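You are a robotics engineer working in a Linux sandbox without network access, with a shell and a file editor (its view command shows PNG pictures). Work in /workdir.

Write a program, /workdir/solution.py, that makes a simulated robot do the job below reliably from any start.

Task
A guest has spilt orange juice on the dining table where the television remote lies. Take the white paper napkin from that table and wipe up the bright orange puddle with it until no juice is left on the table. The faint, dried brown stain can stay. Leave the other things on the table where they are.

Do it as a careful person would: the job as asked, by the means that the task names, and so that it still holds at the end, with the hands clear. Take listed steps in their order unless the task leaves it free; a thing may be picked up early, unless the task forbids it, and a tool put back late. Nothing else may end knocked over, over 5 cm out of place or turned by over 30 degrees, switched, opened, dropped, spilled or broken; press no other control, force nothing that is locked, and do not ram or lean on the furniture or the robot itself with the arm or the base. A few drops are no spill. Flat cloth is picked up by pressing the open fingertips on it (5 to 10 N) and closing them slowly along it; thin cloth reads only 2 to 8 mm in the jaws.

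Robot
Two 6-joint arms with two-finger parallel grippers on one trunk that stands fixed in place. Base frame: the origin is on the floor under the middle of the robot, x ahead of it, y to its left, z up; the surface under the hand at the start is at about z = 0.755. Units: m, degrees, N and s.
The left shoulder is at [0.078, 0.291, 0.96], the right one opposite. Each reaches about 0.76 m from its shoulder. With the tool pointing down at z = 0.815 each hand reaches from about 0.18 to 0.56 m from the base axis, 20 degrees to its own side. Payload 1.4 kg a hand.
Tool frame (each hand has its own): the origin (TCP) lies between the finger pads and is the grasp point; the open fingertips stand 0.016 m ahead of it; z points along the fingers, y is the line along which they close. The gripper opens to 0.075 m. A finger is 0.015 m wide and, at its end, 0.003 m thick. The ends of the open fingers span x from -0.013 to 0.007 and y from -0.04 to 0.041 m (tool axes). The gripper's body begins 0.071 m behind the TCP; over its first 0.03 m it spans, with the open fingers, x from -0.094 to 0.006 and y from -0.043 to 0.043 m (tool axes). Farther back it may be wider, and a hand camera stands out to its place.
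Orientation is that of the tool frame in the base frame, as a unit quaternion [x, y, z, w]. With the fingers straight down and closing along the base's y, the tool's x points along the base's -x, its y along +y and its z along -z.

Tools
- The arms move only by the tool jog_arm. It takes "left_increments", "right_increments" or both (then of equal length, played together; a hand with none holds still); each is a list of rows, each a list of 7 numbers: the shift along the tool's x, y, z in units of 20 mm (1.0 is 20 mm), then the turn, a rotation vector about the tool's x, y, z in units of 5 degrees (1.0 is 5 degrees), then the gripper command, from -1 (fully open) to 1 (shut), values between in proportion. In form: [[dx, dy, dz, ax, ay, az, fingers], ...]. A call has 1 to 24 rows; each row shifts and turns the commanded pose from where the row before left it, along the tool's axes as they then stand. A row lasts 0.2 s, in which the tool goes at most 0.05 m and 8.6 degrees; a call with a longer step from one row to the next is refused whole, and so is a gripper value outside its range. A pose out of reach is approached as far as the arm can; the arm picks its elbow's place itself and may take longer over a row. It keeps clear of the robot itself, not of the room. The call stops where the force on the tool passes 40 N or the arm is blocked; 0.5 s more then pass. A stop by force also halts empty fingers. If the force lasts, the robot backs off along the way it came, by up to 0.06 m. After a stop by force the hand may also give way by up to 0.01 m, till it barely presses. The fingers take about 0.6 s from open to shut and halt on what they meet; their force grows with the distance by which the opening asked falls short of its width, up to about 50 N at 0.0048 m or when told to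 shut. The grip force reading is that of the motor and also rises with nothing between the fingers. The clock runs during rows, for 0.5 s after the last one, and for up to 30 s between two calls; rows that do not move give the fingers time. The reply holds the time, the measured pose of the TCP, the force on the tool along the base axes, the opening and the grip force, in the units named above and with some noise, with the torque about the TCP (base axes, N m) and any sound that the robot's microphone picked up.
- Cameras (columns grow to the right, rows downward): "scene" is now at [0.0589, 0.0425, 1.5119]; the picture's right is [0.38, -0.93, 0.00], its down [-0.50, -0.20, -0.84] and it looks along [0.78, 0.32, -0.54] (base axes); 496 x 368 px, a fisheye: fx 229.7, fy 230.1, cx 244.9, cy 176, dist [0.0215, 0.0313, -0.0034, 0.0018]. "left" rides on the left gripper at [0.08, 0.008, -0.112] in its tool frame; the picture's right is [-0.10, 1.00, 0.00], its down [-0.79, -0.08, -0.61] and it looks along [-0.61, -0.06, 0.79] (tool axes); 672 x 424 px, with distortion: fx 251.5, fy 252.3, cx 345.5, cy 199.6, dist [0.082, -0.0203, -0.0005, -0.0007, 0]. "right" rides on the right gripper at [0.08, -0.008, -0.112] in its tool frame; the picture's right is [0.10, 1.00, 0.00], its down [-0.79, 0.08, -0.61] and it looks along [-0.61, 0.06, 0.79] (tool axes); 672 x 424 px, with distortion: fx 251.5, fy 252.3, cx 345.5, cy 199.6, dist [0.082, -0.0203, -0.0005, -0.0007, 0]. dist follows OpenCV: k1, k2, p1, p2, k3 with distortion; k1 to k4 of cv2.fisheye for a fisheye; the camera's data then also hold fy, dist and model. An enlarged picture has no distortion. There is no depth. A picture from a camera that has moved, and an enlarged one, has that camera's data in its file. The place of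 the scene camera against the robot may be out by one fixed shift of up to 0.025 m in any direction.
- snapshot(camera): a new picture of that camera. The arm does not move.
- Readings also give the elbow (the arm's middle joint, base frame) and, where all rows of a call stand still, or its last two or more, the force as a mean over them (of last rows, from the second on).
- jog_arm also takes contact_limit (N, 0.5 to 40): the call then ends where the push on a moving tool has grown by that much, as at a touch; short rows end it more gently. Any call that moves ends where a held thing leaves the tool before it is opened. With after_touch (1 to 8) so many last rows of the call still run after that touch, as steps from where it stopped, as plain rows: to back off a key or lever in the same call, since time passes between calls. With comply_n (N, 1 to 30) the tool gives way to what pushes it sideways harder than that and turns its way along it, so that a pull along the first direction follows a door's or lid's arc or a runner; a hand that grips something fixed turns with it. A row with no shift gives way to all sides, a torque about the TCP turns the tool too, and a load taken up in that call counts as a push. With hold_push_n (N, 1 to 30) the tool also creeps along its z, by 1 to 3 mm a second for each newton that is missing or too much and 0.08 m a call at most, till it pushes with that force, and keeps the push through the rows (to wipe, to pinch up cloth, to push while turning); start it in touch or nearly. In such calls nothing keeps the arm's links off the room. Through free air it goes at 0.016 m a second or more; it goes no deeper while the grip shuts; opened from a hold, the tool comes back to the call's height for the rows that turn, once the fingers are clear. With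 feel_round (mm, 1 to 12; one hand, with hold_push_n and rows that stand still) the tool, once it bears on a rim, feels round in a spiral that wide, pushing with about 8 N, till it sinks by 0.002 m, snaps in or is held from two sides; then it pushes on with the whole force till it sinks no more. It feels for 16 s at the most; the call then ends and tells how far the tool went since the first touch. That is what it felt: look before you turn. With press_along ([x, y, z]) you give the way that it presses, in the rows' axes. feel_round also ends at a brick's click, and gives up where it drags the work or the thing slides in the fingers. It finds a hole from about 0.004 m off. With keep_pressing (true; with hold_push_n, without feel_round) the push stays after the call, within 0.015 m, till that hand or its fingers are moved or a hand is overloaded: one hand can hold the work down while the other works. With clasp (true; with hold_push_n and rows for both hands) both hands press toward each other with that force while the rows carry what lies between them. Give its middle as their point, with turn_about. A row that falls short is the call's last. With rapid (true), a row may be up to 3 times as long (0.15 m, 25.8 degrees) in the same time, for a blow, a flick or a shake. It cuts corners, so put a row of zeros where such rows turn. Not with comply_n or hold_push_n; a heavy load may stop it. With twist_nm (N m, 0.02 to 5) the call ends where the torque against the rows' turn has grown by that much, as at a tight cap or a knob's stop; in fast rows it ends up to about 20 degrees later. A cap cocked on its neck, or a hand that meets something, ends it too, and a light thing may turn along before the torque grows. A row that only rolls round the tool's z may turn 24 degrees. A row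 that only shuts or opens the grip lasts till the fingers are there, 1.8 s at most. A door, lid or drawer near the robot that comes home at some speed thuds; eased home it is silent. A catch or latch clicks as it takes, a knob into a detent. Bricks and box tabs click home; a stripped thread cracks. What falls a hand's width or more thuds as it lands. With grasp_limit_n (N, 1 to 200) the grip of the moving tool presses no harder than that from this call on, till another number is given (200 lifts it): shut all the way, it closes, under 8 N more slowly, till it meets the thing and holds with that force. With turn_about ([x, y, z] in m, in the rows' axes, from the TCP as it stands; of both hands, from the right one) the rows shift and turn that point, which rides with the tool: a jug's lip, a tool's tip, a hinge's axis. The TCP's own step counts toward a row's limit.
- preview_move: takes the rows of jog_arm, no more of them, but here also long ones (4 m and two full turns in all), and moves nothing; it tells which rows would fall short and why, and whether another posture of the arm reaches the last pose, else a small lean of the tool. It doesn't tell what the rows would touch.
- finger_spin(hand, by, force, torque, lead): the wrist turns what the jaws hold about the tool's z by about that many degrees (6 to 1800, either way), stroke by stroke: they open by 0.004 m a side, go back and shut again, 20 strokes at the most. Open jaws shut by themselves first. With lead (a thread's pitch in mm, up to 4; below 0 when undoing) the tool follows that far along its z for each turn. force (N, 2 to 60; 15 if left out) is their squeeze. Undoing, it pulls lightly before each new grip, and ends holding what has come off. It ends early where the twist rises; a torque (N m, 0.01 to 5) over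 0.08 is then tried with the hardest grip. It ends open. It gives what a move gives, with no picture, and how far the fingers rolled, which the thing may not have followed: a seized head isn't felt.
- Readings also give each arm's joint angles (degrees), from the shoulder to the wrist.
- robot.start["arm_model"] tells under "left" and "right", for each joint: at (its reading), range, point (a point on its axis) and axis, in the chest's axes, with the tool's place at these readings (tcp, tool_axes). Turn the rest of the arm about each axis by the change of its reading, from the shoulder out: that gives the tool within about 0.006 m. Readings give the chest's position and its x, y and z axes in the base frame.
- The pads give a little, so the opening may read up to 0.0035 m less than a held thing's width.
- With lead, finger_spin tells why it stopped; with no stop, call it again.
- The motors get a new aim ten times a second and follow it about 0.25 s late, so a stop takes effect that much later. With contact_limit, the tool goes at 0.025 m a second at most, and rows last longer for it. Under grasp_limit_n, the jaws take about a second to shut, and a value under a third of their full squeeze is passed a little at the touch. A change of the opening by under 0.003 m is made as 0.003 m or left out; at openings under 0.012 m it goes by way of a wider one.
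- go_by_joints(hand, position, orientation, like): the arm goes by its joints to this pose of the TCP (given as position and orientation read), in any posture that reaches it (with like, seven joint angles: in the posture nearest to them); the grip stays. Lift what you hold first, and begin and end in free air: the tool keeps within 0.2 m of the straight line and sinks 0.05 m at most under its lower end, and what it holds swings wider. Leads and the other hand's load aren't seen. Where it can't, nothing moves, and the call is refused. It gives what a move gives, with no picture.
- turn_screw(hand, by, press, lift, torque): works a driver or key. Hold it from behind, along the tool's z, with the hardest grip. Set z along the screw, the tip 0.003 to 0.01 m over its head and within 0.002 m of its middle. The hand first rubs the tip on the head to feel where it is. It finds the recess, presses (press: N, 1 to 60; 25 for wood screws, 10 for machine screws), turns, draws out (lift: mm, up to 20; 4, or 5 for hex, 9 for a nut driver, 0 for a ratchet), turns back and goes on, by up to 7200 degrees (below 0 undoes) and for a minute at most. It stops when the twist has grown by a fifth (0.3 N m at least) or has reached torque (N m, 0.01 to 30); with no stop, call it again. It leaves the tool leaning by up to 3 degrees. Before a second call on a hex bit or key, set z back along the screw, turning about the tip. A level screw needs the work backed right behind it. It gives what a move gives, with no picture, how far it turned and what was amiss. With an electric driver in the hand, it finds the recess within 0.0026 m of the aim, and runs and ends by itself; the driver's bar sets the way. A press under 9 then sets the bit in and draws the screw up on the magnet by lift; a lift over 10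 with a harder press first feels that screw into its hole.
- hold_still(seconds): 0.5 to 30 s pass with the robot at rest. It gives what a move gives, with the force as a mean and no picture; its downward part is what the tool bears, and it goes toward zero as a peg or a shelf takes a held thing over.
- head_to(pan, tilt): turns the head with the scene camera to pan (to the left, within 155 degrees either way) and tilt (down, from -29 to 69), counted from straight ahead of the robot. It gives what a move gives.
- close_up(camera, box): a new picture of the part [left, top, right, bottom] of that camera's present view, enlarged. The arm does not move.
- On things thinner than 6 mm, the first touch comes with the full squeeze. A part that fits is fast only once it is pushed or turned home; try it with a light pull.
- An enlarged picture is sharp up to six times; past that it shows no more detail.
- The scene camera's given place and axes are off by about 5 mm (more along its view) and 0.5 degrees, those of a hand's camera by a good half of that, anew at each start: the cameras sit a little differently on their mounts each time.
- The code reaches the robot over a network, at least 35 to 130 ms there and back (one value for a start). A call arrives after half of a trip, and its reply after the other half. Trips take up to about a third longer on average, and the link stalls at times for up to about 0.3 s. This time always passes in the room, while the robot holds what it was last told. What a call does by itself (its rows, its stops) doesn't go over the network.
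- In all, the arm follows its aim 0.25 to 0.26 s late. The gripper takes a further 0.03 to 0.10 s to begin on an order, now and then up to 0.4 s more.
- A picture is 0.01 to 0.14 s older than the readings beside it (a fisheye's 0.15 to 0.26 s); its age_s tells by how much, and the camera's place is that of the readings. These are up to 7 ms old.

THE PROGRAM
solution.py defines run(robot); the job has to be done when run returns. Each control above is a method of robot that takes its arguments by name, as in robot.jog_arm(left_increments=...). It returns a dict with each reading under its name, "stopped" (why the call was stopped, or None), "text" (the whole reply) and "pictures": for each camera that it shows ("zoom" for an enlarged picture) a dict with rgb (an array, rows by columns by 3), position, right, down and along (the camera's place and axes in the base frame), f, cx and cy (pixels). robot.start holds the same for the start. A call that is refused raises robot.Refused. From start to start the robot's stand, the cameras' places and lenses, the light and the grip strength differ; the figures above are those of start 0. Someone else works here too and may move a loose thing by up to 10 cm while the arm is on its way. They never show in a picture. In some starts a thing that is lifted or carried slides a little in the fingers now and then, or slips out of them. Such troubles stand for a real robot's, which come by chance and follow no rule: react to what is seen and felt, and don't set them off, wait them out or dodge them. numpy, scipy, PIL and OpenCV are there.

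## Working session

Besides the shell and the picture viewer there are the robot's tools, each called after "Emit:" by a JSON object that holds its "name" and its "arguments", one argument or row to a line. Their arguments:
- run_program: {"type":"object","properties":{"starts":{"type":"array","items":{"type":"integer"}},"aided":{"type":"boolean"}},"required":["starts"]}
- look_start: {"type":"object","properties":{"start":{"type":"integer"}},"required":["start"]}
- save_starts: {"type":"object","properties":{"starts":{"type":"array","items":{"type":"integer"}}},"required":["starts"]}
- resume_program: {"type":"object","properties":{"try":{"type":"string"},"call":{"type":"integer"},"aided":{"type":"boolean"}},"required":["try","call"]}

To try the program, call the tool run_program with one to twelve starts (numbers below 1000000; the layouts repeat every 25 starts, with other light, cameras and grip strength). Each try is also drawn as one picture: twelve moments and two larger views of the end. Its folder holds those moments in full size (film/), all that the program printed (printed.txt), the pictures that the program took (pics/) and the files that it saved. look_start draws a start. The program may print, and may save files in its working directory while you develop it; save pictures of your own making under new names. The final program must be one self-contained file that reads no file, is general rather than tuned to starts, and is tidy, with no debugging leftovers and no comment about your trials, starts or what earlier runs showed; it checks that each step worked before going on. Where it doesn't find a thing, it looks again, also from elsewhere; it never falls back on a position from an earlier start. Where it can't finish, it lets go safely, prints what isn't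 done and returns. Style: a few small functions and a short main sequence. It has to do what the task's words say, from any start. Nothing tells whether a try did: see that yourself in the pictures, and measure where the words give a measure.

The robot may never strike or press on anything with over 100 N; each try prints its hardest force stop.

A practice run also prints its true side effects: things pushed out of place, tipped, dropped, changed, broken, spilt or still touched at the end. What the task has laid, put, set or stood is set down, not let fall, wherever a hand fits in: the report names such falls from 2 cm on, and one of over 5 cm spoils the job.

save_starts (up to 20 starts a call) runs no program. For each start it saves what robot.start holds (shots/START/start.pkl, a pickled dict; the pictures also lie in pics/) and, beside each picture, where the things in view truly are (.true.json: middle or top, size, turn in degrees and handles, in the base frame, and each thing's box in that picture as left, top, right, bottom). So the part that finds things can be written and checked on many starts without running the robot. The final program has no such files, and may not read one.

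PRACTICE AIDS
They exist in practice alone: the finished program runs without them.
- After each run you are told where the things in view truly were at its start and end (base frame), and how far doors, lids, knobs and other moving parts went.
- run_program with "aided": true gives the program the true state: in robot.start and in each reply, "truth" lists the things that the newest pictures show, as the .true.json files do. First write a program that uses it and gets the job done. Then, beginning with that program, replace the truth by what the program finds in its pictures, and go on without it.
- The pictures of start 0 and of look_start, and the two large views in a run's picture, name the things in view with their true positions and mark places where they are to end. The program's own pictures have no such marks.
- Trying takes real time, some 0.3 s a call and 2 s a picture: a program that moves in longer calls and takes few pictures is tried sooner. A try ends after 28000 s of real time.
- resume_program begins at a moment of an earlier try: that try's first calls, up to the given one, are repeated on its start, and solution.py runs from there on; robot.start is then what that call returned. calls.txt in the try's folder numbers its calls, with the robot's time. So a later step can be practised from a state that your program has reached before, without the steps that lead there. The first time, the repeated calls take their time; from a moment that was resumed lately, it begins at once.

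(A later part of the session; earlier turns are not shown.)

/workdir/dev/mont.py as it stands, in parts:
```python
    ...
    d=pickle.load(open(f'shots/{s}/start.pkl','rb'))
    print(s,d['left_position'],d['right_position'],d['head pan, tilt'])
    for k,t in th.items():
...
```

View /workdir/dev/m0.png

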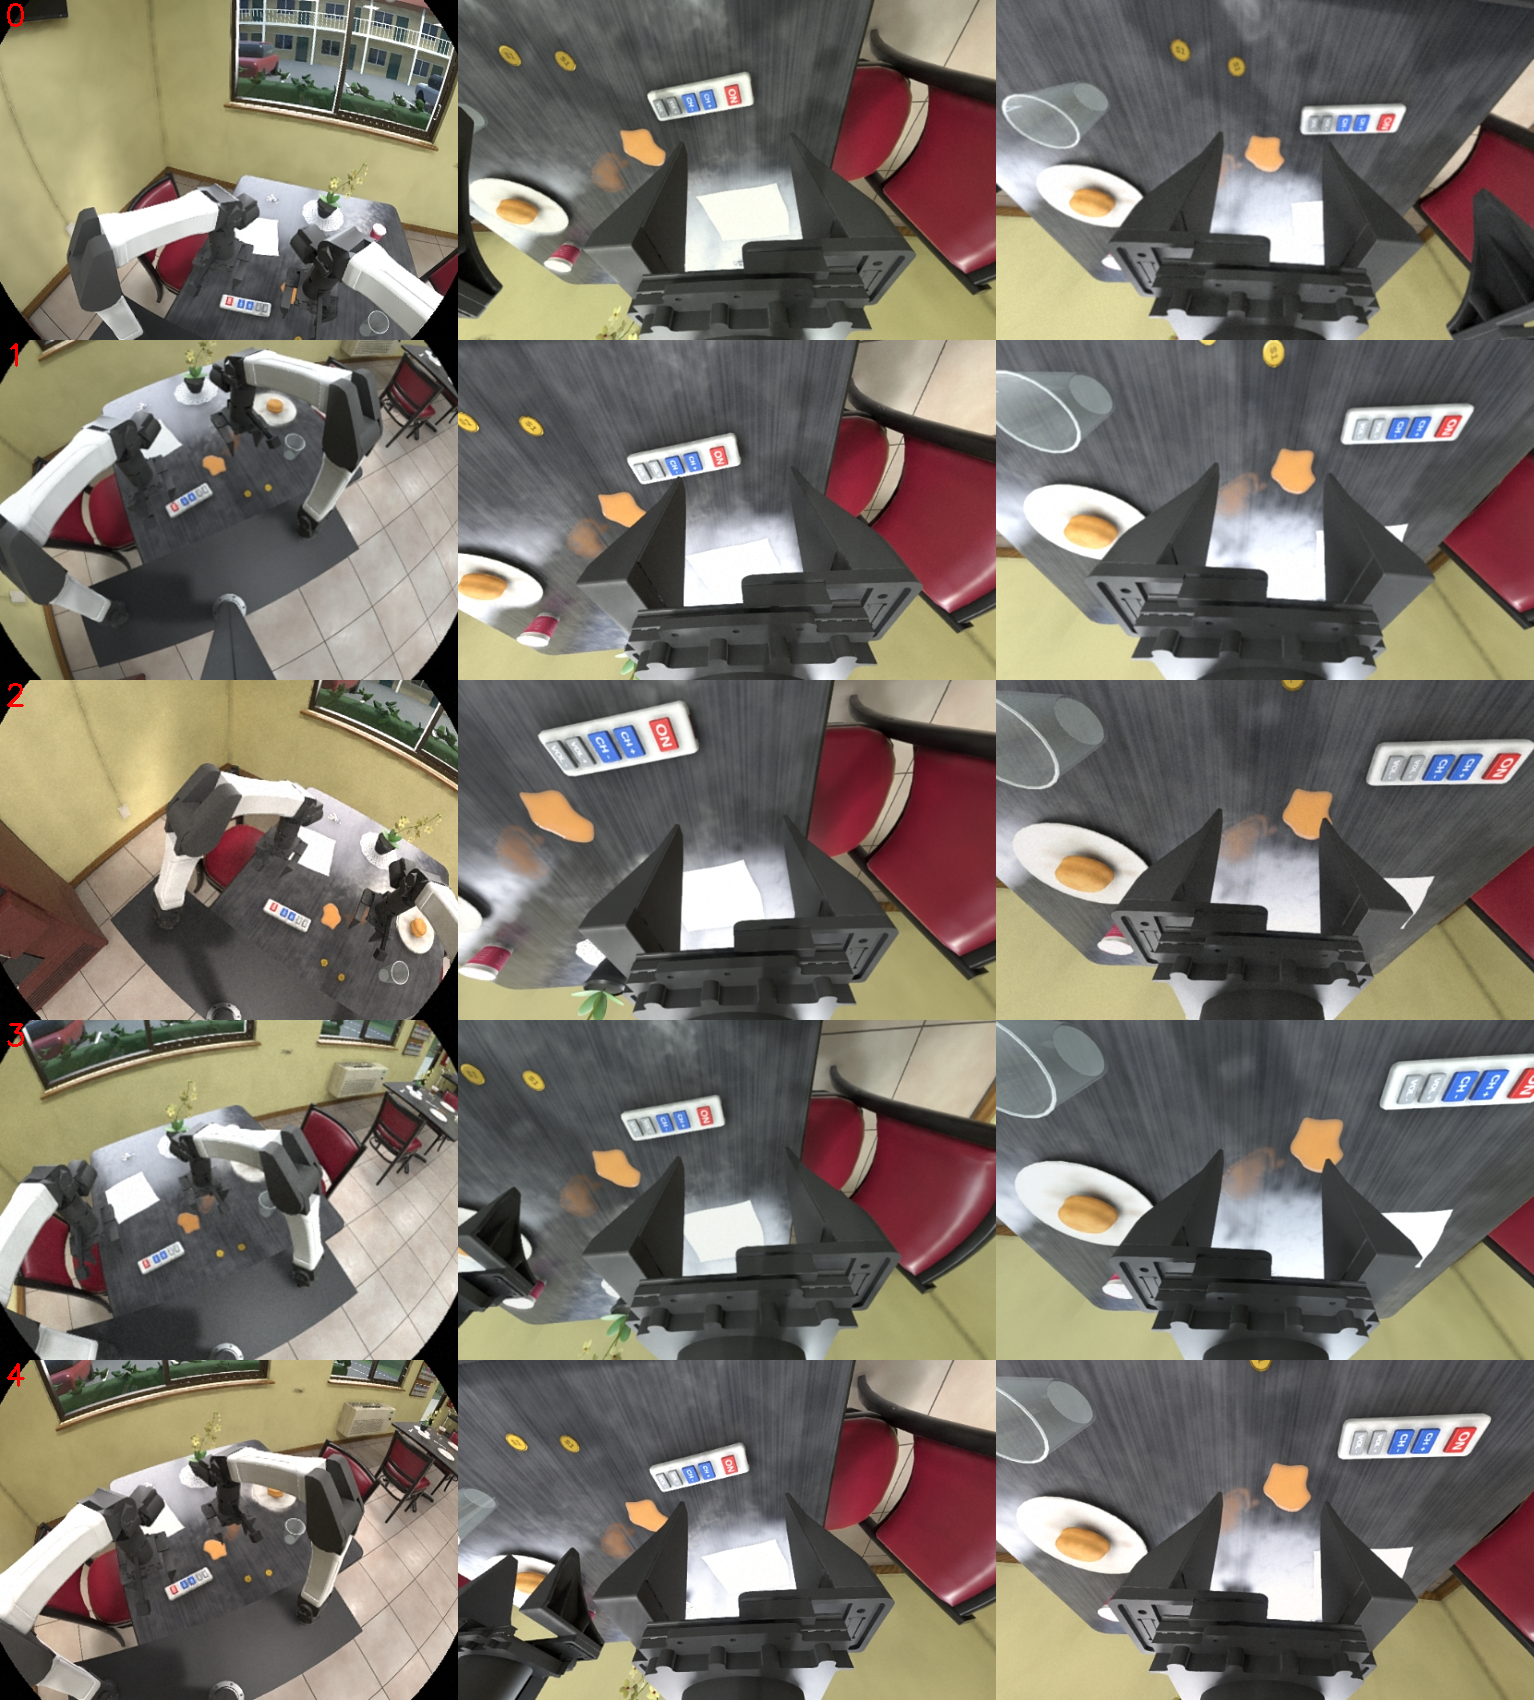

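View /workdir/dev/m1.png

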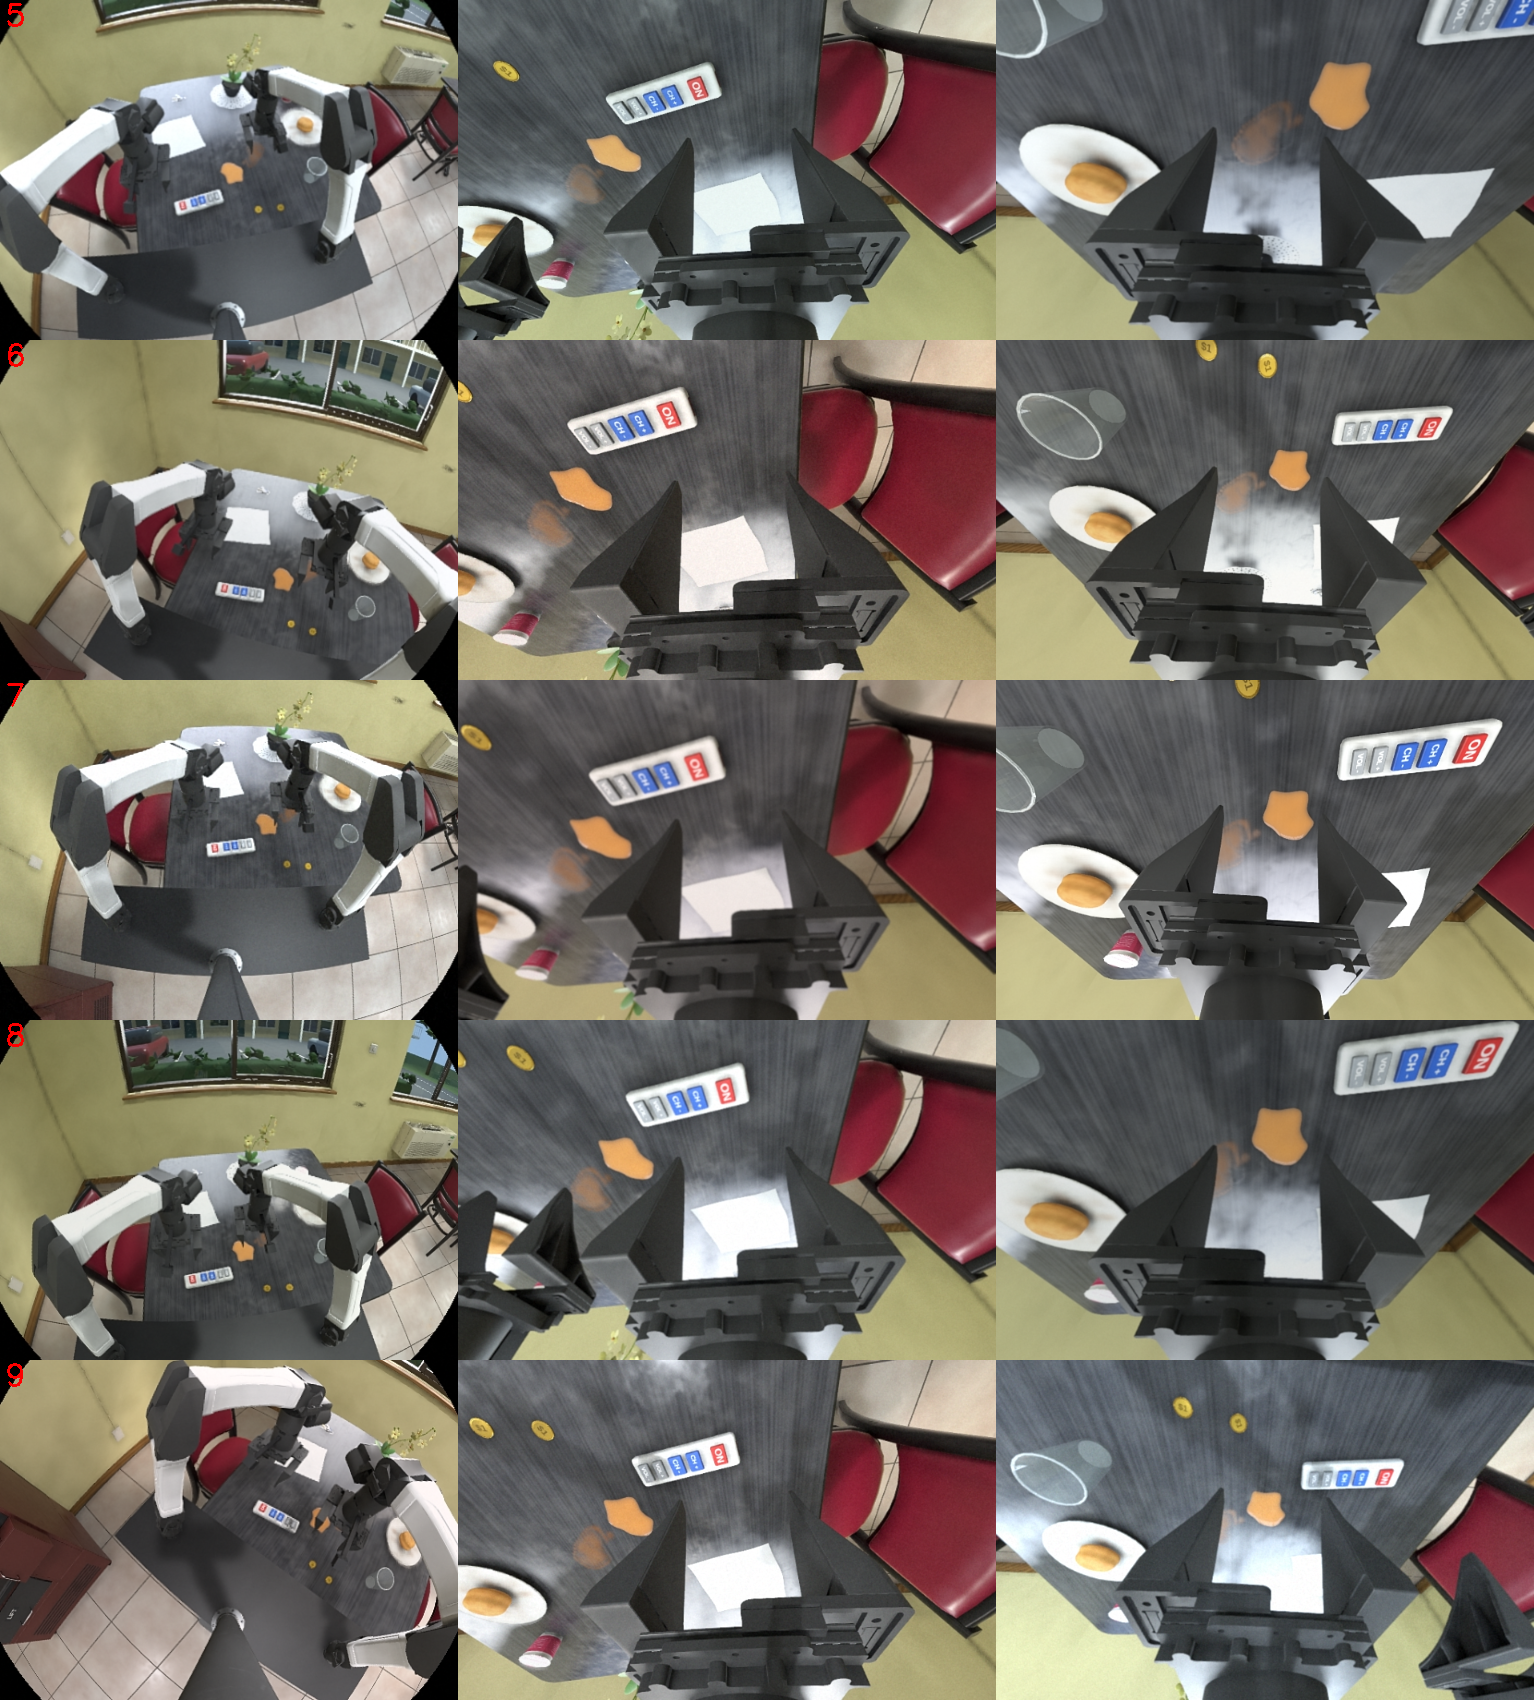

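```bash
cd /workdir; python3 - <<'E'
import cv2, numpy as np
ids=list(range(10,28))+[50,51]
ims=[]
for s in ids:
    i=cv2.imread(f'shots/{s}/pics/000_scene.png'); i=cv2.resize(i,(397,294),interpolation=cv2.INTER_AREA); cv2.putText(i,str(s),(5,25),0,1,(0,0,255),2); ims.append(i)
cv2.imwrite('dev/ms.png',np.vstack([np.hstack(ims[j:j+4]) for j in range(0,20,4)]))
E
```

```text
(no output)
```

View /workdir/dev/ms.png

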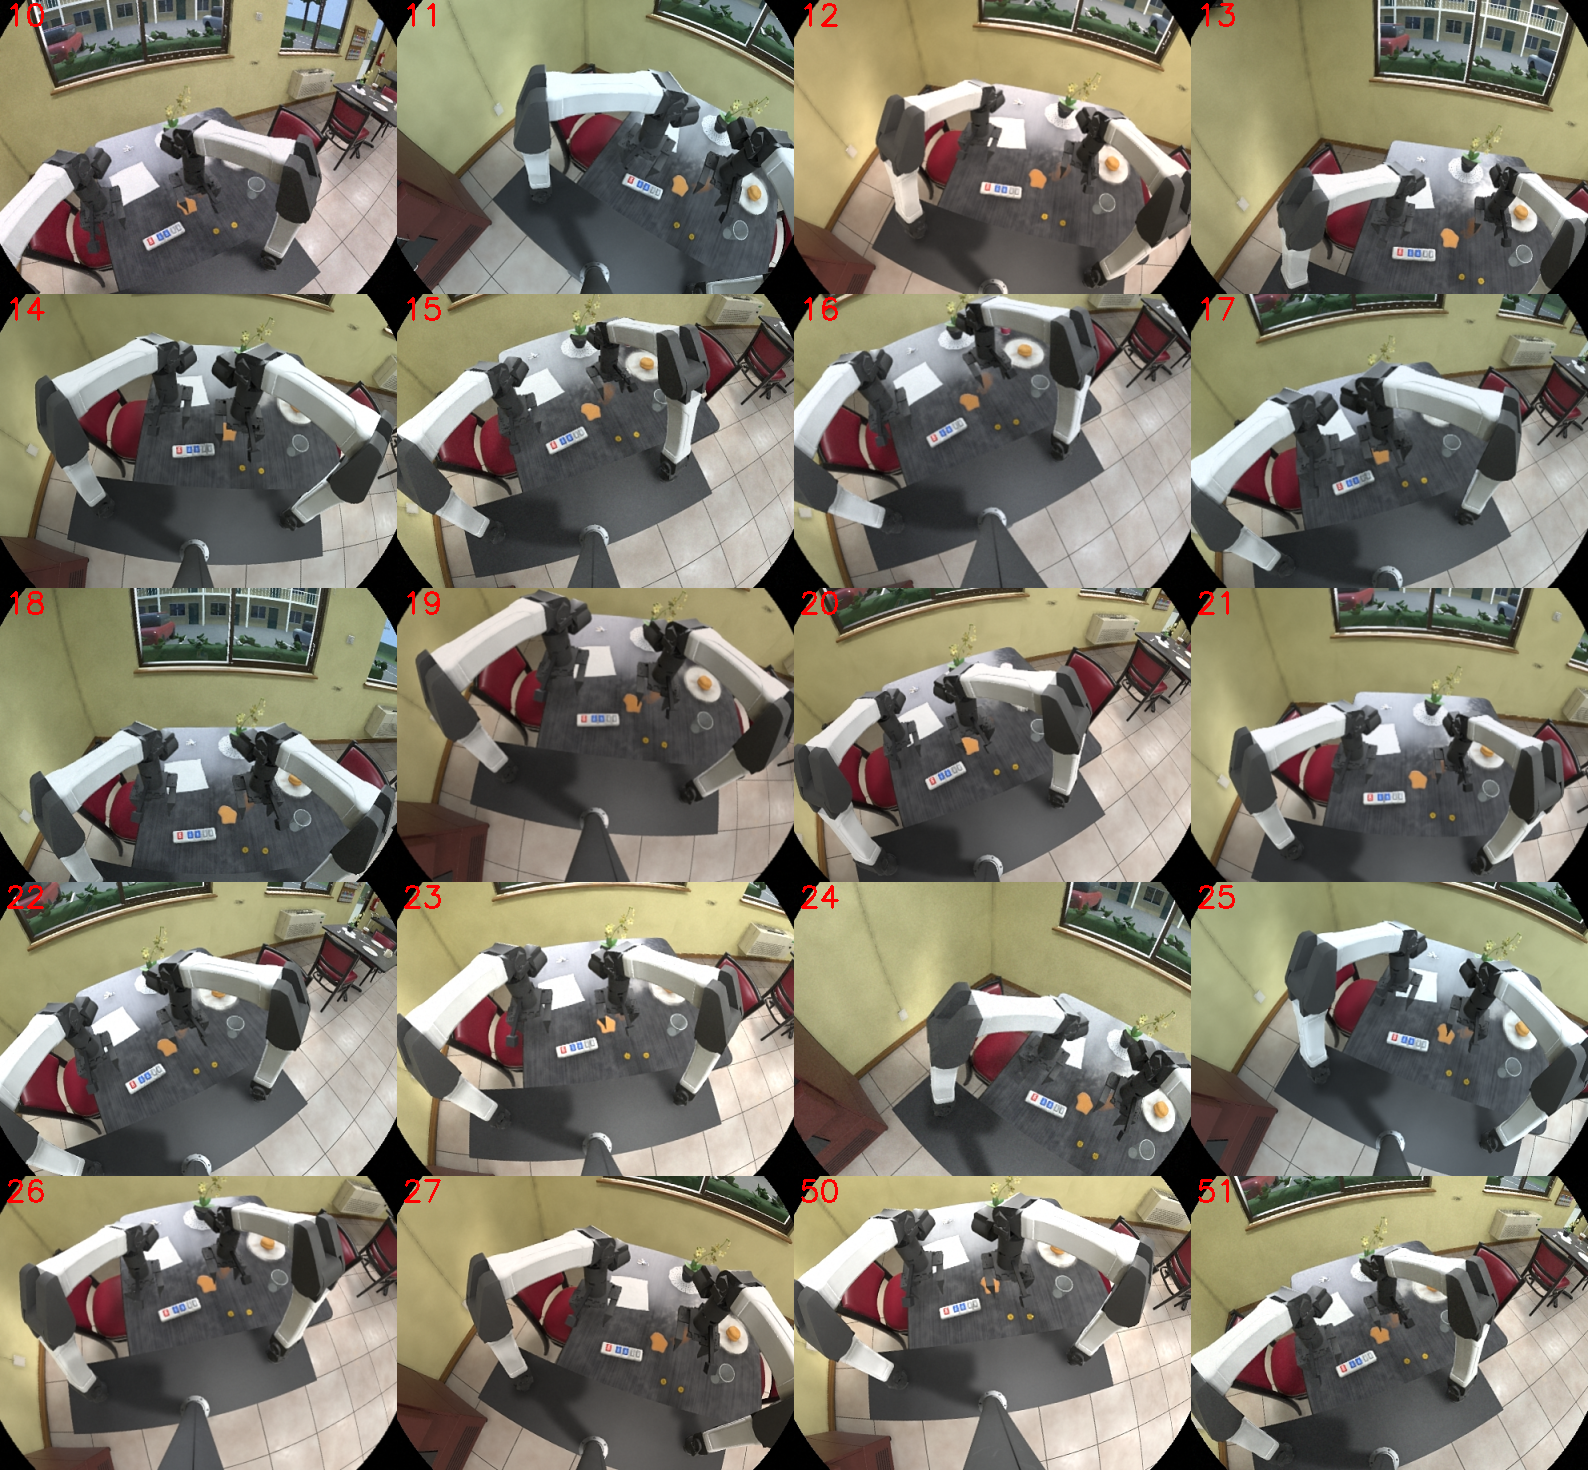

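```bash
cd /workdir; cat > dev/kin.py <<'E'
import numpy as np, pickle
from scipy.spatial.transform import Rotation as R
from scipy.optimize import least_squares
d=pickle.load(open('/workdir/shots/0/start.pkl','rb'))
M=d['arm_model']; CH=np.array([0,0,0.96])
def fk(h,q,pts=False):
    m=M[h]; Rm=np.eye(3); t=np.zeros(3); P=[]
    for i in range(7):
        a=np.array(m['axis'][i]); p=np.array(m['point'][i])
        P.append(Rm@p+t+CH)
        if not a.any(): continue
        r=R.from_rotvec(a/np.linalg.norm(a)*np.radians(q[i]-m['at'][i])).as_matrix()
        t=t+Rm@(p-r@p); Rm=Rm@r
    p=Rm@np.array(m['tcp'])+t+CH; A=Rm@np.array(m['tool_axes']).T
    return (p,A,P) if pts else (p,A)
def ik(h,p,A,q0=None):
    m=M[h]; idx=[0,1,3,4,5,6]; rg=np.array(m['range'])[idx]
    q0=np.array(m['at'] if q0 is None else q0,float)
    def full(x):
        q=np.zeros(7); q[idx]=x; return q
    def f(x):
        pp,AA=fk(h,full(x)); return np.r_[pp-p,0.2*R.from_matrix(AA@A.T).as_rotvec()]
    s=least_squares(f,np.clip(q0[idx],rg[:,0]+.1,rg[:,1]-.1),bounds=(rg[:,0],rg[:,1]))
    return full(s.x),np.linalg.norm(s.fun)
def ori(yaw,tilt):
    D=np.diag([-1.,1,-1])
    return R.from_euler('z',yaw,degrees=True).as_matrix()@R.from_euler('y',-tilt,degrees=True).as_matrix()@D
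if __name__=='__main__':
    for tilt in [0,10,20,30,40,50,60]:
        A=ori(0,tilt); best=None
        for r in np.arange(0.3,0.85,0.005):
            tip=np.array([0.06+r,0.3,0.755]); q,e=ik('left',tip-0.016*A[:,2],A)
            if e<1e-3: best=(r,q.round(0))
        print(tilt,A[:,2].round(2),best)
E
python3 dev/kin.py
cat > dev/cam.py <<'E'
import numpy as np, cv2
def project(pic,P):
    P=np.asarray(P,float)-pic['position']
    x,y,z=P@np.array(pic['right']),P@np.array(pic['down']),P@np.array(pic['along'])
    k=pic.get('dist'); mod=pic.get('model')
    if mod=='fisheye':
        r=np.hypot(x,y)+1e-12; th=np.arctan2(r,z); t2=th*th
        s=th*(1+t2*(k[0]+t2*(k[1]+t2*(k[2]+t2*k[3]))))/r; a,b=x*s,y*s
    else:
        z=np.where(z>1e-3,z,np.nan); a,b=x/z,y/z
        if k is not None and len(k):
            r2=a*a+b*b; r2=np.where(r2<3.2,r2,np.nan); s=1+r2*(k[0]+r2*(k[1]+r2*k[4]))
            a,b=a*s+2*k[2]*a*b+k[3]*(r2+2*a*a),b*s+k[2]*(r2+2*b*b)+2*k[3]*a*b
    return np.stack([pic['cx']+pic['f']*a,pic['cy']+pic.get('fy',pic['f'])*b],-1)
def top(pic,z=0.755,x=(0.15,1.05),y=(-0.7,0.45),res=0.002):
    X,Y=np.meshgrid(np.arange(x[1],x[0],-res),np.arange(y[1],y[0],-res),indexing='ij')
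    uv=np.nan_to_num(project(pic,np.stack([X,Y,np.full_like(X,z)],-1)),nan=-10).astype(np.float32)
    return cv2.remap(np.ascontiguousarray(pic['rgb']),uv[...,0],uv[...,1],cv2.INTER_LINEAR)
def grid(im,x=(0.15,1.05),y=(-0.7,0.45),res=0.002,step=0.1):
    im=im.copy()
    for gx in np.arange(-1,2,step):
        r=int(round((x[1]-gx)/res))
        if 0<=r<im.shape[0]: im[r,::4]=(0,255,255); cv2.putText(im,f'{gx:.2f}',(0,r),0,0.35,(255,255,0))
    for gy in np.arange(-1,1,step):
        c=int(round((y[1]-gy)/res))
        if 0<=c<im.shape[1]: im[::4,c]=(0,255,255); cv2.putText(im,f'{gy:.2f}',(c,10),0,0.35,(255,255,0))
    return im
E
python3 - <<'E'
import sys; sys.path.insert(0,'dev')
from cam import *; import pickle
rows=[]
for s in [3,12]:
    d=pickle.load(open(f'shots/{s}/start.pkl','rb'))
    rows.append(np.hstack([grid(top(d['pictures'][c])) for c in ['scene','left','right']]))
cv2.imwrite('dev/t.png',np.vstack(rows)[...,::-1])
E
```

```text
0 [ 0.  0. -1.] (np.float64(0.49000000000000016), array([-0., 84.,  0., 14., 82., 90.,  0.]))
10 [ 0.17  0.   -0.98] (np.float64(0.5350000000000001), array([-0., 84.,  0., 14., 72., 90.,  0.]))
20 [ 0.34  0.   -0.94] (np.float64(0.5800000000000003), array([-0., 84.,  0., 14., 62., 90.,  0.]))
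30 [ 0.5   0.   -0.87] (np.float64(0.6250000000000002), array([-0., 86.,  0., 14., 51., 90.,  0.]))
40 [ 0.64  0.   -0.77] (np.float64(0.6650000000000003), array([-0., 83.,  0., 23., 33., 90.,  0.]))
50 [ 0.77  0.   -0.64] (np.float64(0.7050000000000003), array([-0., 91.,  0., 14., 25., 90.,  0.]))
60 [ 0.87  0.   -0.5 ] (np.float64(0.7350000000000003), array([-0., 94.,  0., 14., 12., 90.,  0.]))
```

View /workdir/dev/t.png

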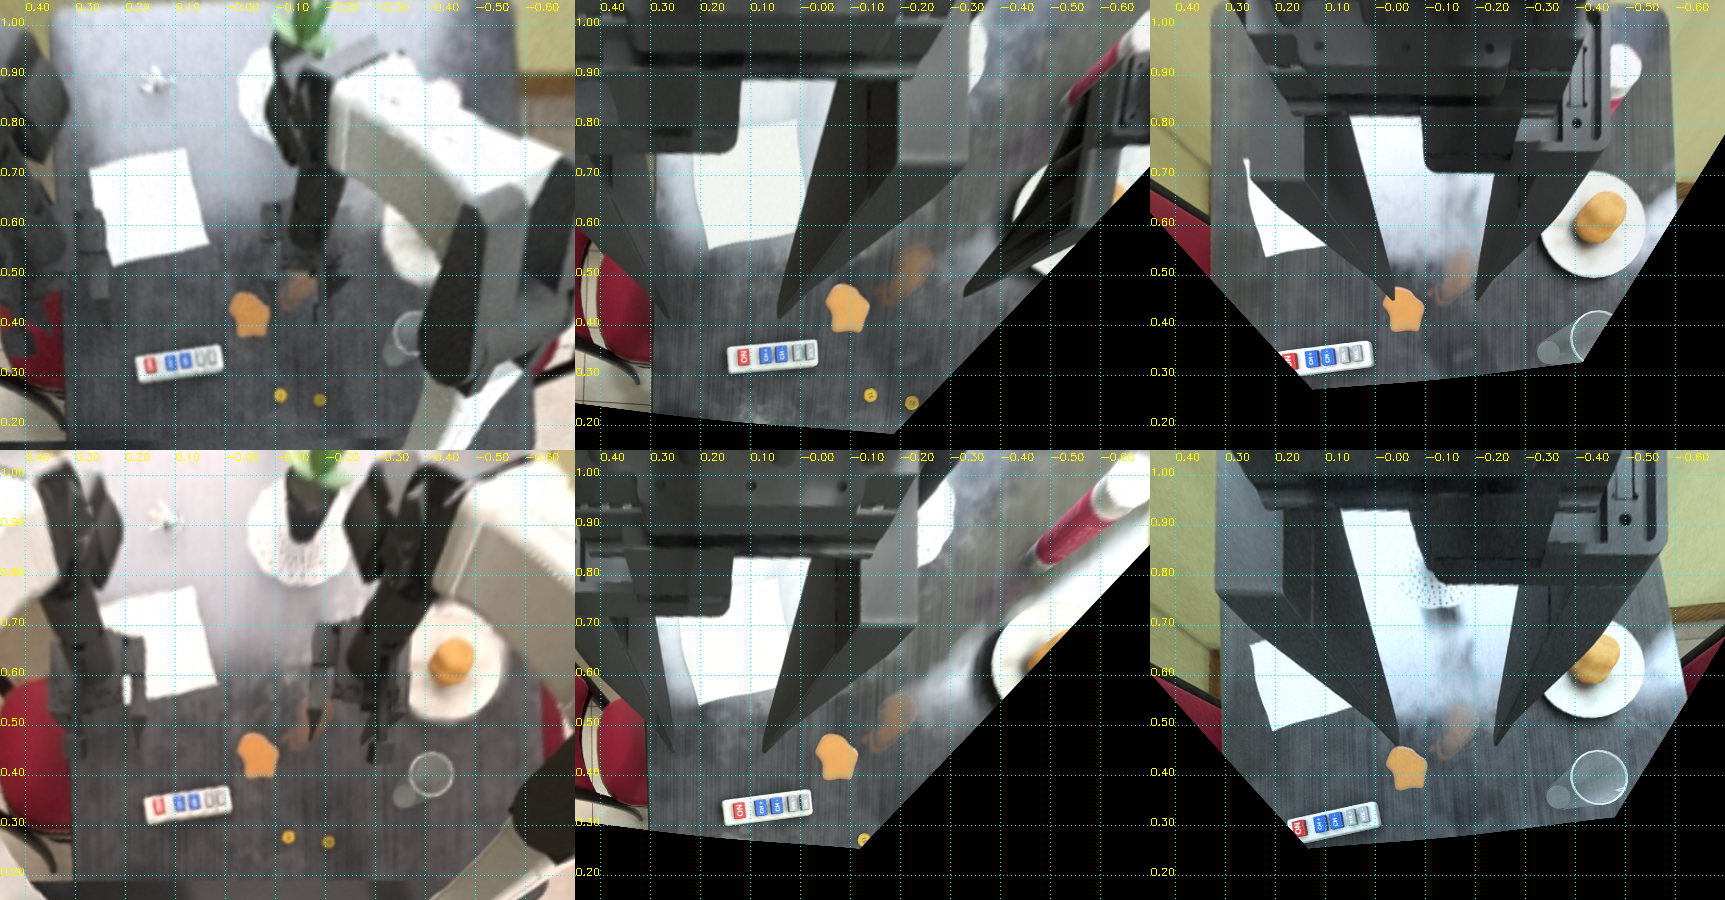

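```bash
cd /workdir; cat > dev/lib.py <<'E'
import numpy as np, cv2, pickle
from scipy.spatial.transform import Rotation as R
AXIS={'left':np.array([0.06,0.3]),'right':np.array([0.06,-0.3])}
def ori(yaw,tilt,roll=0):
    return R.from_euler('z',yaw,degrees=True)*R.from_euler('y',180-tilt,degrees=True)*R.from_euler('z',roll,degrees=True)
def bearing(h,p):
    d=np.asarray(p)[:2]-AXIS[h]; return np.degrees(np.arctan2(d[1],d[0]))
class Bot:
    def __init__(s,robot):
        s.r=robot; s.last=robot.start; s.grip={'left':-1.,'right':-1.}; s.n=0
    def pose(s,h):
        return np.array(s.last[h+'_position']),R.from_quat(s.last[h+'_orientation'])
    def rows(s,h,p0,r0,p1,r1,step=0.04,n=None):
        rv=(r0.inv()*r1).as_rotvec()
        n=n or int(max(1,np.ceil(np.linalg.norm(p1-p0)/step),np.ceil(np.degrees(np.linalg.norm(rv))/7)))
        out=[]
        for i in range(n):
            ri=r0*R.from_rotvec(rv*i/n)
            out.append([*(ri.inv().apply((p1-p0)/n)/0.02),*(np.degrees(rv/n)/5),s.grip[h]])
        return [[float(v) for v in r] for r in out]
    def rep(s,tag,h):
        l=s.last; p,r=s.pose(h)
        print(f"{tag:14s} t={l['time_s']:.1f} p={p.round(4)} z={r.as_matrix()[:,2].round(3)} y={r.as_matrix()[:,1].round(3)} F={l[h+'_contact_force']} gap={l[h+'_finger_gap']} gf={l[h+'_grasp_force']} q={l[h+'_joint angles']} stop={l['stopped']}")
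    def jog(s,h,rows,tag='',**kw):
        s.last=s.r.jog_arm(**{h+'_increments':rows},**kw); s.rep(tag,h); return s.last
    def move(s,h,p1,r1=None,step=0.04,tag='move',**kw):
        p0,r0=s.pose(h); r1=r0 if r1 is None else r1
        rows=s.rows(h,p0,r0,np.array(p1,float),r1,step)
        for i in range(0,len(rows),24):
            s.jog(h,rows[i:i+24],tag,**kw)
            if s.last['stopped']: break
        print('      want',np.round(p1,4),'err',(s.pose(h)[0]-p1).round(4),np.degrees((s.pose(h)[1]*r1.inv()).as_rotvec()).round(1))
        return s.last
    def still(s,h,n=3,tag='still',**kw):
        return s.jog(h,[[0,0,0,0,0,0,s.grip[h]]]*n,tag,**kw)
    def save(s,name,obj):
        pickle.dump(obj,open(name+'.pkl','wb'))
    def snap(s,c,name):
        o=s.r.snapshot(camera=c); s.save(name,o); return o['pictures'][c]
    def zoom(s,c,box,name):
        o=s.r.close_up(camera=c,box=[int(v) for v in box]); s.save(name,o); return o['pictures']['zoom']
E
cat > dev/mk.sh <<'E'
#!/bin/bash
cat /workdir/dev/cam.py /workdir/dev/lib.py "$1" > /workdir/solution.py
E
chmod +x dev/mk.sh
cat > dev/e1.py <<'E'
def run(robot):
    b=Bot(robot)
    o=robot.head_to(pan=0,tilt=58); print(o['text']); print(o.keys(), list(o.get('pictures',{})))
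    b.move('left',[0.30,0.36,1.0],ori(10,0))
    print(b.last['text']); print(list(b.last.get('pictures',{})))
    b.still('left'); b.still('left'); b.still('left',1)
    b.move('right',[0.30,-0.36,1.0],ori(-10,0))
    b.still('right'); b.still('right')
    p=b.snap('scene','s0')
    uv=project(p,[[0.2,0.35,0.755],[0.2,-0.35,.755],[0.9,0.35,.755],[0.9,-0.35,.755]]); print(uv)
    z=b.zoom('scene',[*uv.min(0),*uv.max(0)],'z0'); print({k:(v if k!='rgb' else v.shape) for k,v in z.items()})
    uv=project(p,[[0.33,0.05,0.755],[0.33,-0.2,.755],[0.55,0.05,.755],[0.55,-0.2,.755]]); print(uv)
    z=b.zoom('scene',[*uv.min(0),*uv.max(0)],'z1'); print({k:(v if k!='rgb' else v.shape) for k,v in z.items()})
    g=np.array([0.60,0.135,0.755]); r=ori(bearing('left',g),28)
    b.move('left',g+[0,0,0.12],r); b.still('left')
    b.snap('left','l0'); b.snap('scene','s1')
    b.move('left',g+[0,0,0.05],r); b.still('left')
    b.snap('left','l1')
    b.move('left',g+[0,0,-0.01],r,step=0.005,contact_limit=5); print(b.last['text']); b.still('left')
    b.snap('left','l2')
    b.still('left',10,hold_push_n=7); print(b.last['text'])
    b.jog('left',[[0,0,0,0,0,0,float(v)] for v in np.linspace(-1,1,16)]+[[0,0,0,0,0,0,1]]*3,'close',hold_push_n=7); print(b.last['text'])
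    b.grip['left']=1
    b.snap('left','l3')
    p=b.snap('scene','s2')
    uv=project(p,[[0.45,0.3,0.755],[0.45,-0.05,.755],[0.8,0.3,.755],[0.8,-0.05,.755]])
    b.zoom('scene',[*uv.min(0),*uv.max(0)],'z2')
    b.move('left',b.pose('left')[0]+[-0.03,0,0.05],step=0.01); b.snap('left','l4')
    b.move('left',b.pose('left')[0]+[-0.03,0,0.12],step=0.02); b.snap('left','l5'); b.snap('right','r5')
    b.snap('scene','s3')
E
dev/mk.sh dev/e1.py
```

```text
(no output)
```

Emit:
{"name": "run_program", "arguments": {
  "starts": [0],
  "aided": true
}}

```text
start 0: the program ran to its end; ended at 34 s after 32 calls; force stops 0; side effects: left napkin was laid on the spill, not wiped over it; picture: runs/004_start0/film.png
truly, at the start (base frame, m): paper napkin middle [0.651, 0.143, 0.755], its own corners [[0.577, 0.02, 0.755], [0.769, 0.066, 0.755], [0.724, 0.259, 0.757], [0.532, 0.214, 0.755]], 100% lying open; remote power button middle [0.322, 0.134, 0.778], slid to -0.0 (shut 0.0, open 0.003); remote channel up button middle [0.328, 0.095, 0.778], slid to -0.0 (shut 0.0, open 0.003); remote channel down button middle [0.332, 0.066, 0.778], slid to -0.0 (shut 0.0, open 0.003); television remote middle [0.33, 0.08, 0.765], turned 8.0 degrees; remote volume down button middle [0.339, 0.015, 0.778], slid to -0.0 (shut 0.0, open 0.003); dollar coin middle [0.27, -0.12, 0.756], turned 20.0 degrees; remote volume up button middle [0.336, 0.037, 0.778], slid to -0.0 (shut 0.0, open 0.003); dollar coin middle [0.26, -0.2, 0.756], turned 80.0 degrees; plastic juice cup middle [0.35, -0.35, 0.801], turned 0.0 degrees
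truly, at the end (base frame, m): paper napkin middle [0.645, 0.117, 0.755], its own corners [[0.575, -0.009, 0.755], [0.765, 0.043, 0.755], [0.714, 0.235, 0.757], [0.524, 0.183, 0.755]], 100% lying open; plastic juice cup middle [0.35, -0.35, 0.801], turned 0.0 degrees; remote channel up button middle [0.328, 0.095, 0.778], slid to -0.0 (shut 0.0, open 0.003); remote channel down button middle [0.332, 0.066, 0.778], slid to -0.0 (shut 0.0, open 0.003); remote power button middle [0.322, 0.134, 0.778], slid to -0.0 (shut 0.0, open 0.003); remote volume up button middle [0.336, 0.037, 0.778], slid to -0.0 (shut 0.0, open 0.003); television remote middle [0.33, 0.08, 0.765], turned 8.0 degrees; remote volume down button middle [0.339, 0.015, 0.778], slid to -0.0 (shut 0.0, open 0.003); dollar coin middle [0.26, -0.2, 0.756], turned 80.0 degrees; bunch of keys middle [0.9, 0.12, 0.758], turned 70.0 degrees; dollar coin middle [0.27, -0.12, 0.756], turned 20.0 degrees; breakfast roll middle [0.6, -0.432, 0.778]; used breakfast plate middle [0.6, -0.43, 0.762], turned 0.0 degrees; artificial orchid middle [0.887, -0.187, 0.913], turned -80.0 degrees; plastic lace doily middle [0.88, -0.15, 0.755], turned 60.0 degrees
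truly, parts that move: remote power button slides from 0 (shut) to 3 (open) mm: -0 at the start, -0 to -0 on the way, -0 at the end; remote channel up button slides from 0 (shut) to 3 (open) mm: -0 at the start, -0 to -0 on the way, -0 at the end; remote channel down button slides from 0 (shut) to 3 (open) mm: -0 at the start, -0 to -0 on the way, -0 at the end; remote volume down button slides from 0 (shut) to 3 (open) mm: -0 at the start, -0 to -0 on the way, -0 at the end; remote volume up button slides from 0 (shut) to 3 (open) mm: -0 at the start, -0 to -0 on the way, -0 at the end
0.7]
left_mean force: [-11.61, 3.66, 1.29]
left_moment: [-0.04, 0.02, 0.02]
left_finger_gap: 0.0751
left_grasp_force: 0.0
left_joint angles: [16.9, 64.6, 0.0, 51.9, 35.3, 90.0, 0.0]
left_elbow: [0.3071, 0.225, 1.0729]
right_position: [0.2991, -0.3606, 1.0025]
right_orientation: [0.089, 0.996, -0.003, 0.002]
right_contact_force: [0.8, -0.2, -0.1]
right_mean force: [-0.08, 0.0, 0.02]
right_moment: [-0.01, 0.01, 0.01]
right_finger_gap: 0.0751
right_grasp_force: 0.0
right_joint angles: [-13.5, 3.9, 0.0, 95.4, 80.4, 90.3, -3.3]
right_elbow: [0.0971, -0.309, 1.223]
left joints allow a turn about the tool's z of: [120.0, -120.0]
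chest position: [0.0001, -0.0001, 0.9601]
chest axes: [[1.0, 0.0, 0.0], [0.0, 1.0, 0.0], [0.0, 0.0, 1.0]]
head pan, tilt: [-0.1, 58.0]
close          t=29.7 p=[0.6715 0.1173 0.7709] z=[ 0.558 -0.157 -0.815] y=[0.289 0.957 0.014] F=[0.8, 0.4, 8.1] gap=0.0 gf=38.5 q=[16.8, 83.3, 0.0, 20.1, 41.1, 90.6, -0.4] stop=None
time_s: 29.7
left_position: [0.6715, 0.1173, 0.7709]
left_orientation: [0.141, 0.942, -0.038, 0.302]
left_contact_force: [0.8, 0.4, 8.1]
left_mean force: [-9.8, 3.1, 5.47]
left_moment: [0.02, 0.02, -0.02]
left_finger_gap: 0.0
left_grasp_force: 38.5
left_joint angles: [16.8, 83.3, 0.0, 20.1, 41.1, 90.6, -0.4]
left_elbow: [0.33, 0.2179, 0.9909]
left hand out of reach, approached as far as the arm can: row 19 (row 19: the arm is stretched; short by 0.0 m and 0.0 degrees)
right_position: [0.2991, -0.3606, 1.0025]
right_orientation: [0.089, 0.996, -0.003, 0.002]
right_contact_force: [0.0, 0.8, 0.2]
right_mean force: [-0.08, 0.21, -0.04]
right_moment: [-0.01, 0.02, 0.01]
right_finger_gap: 0.0751
right_grasp_force: 0.0
right_joint angles: [-13.5, 3.9, 0.0, 95.4, 80.4, 90.3, -3.3]
right_elbow: [0.0971, -0.309, 1.223]
left joints allow a turn about the tool's z of: [30.0, -30.0]
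chest position: [-0.0001, -0.0001, 0.9601]
chest axes: [[1.0, 0.0, 0.0002], [0.0, 1.0, 0.0], [-0.0002, 0.0, 1.0]]
head pan, tilt: [-0.1, 58.0]
move           t=31.9 p=[0.6237 0.1253 0.7718] z=[ 0.453 -0.131 -0.882] y=[0.294 0.956 0.009] F=[-8.1, 3.4, 0.2] gap=0.0 gf=38.9 q=[17.4, 69.8, 0.0, 44.8, 37.4, 90.6, 0.0] stop=None
      want [0.6415 0.1173 0.8209] err [-0.0178  0.008  -0.0491] [ 1.8  7.1 -0.2]
move           t=34.0 p=[0.5904 0.1227 0.8855] z=[ 0.431 -0.129 -0.893] y=[0.297 0.955 0.006] F=[-5.9, 2.8, -2.4] gap=0.0 gf=39.3 q=[18.7, 55.9, 0.0, 45.1, 52.3, 90.9, 1.2] stop=None
      want [0.5937 0.1253 0.8918] err [-0.0033 -0.0026 -0.0063] [ 0.3  1.4 -0.2]
```

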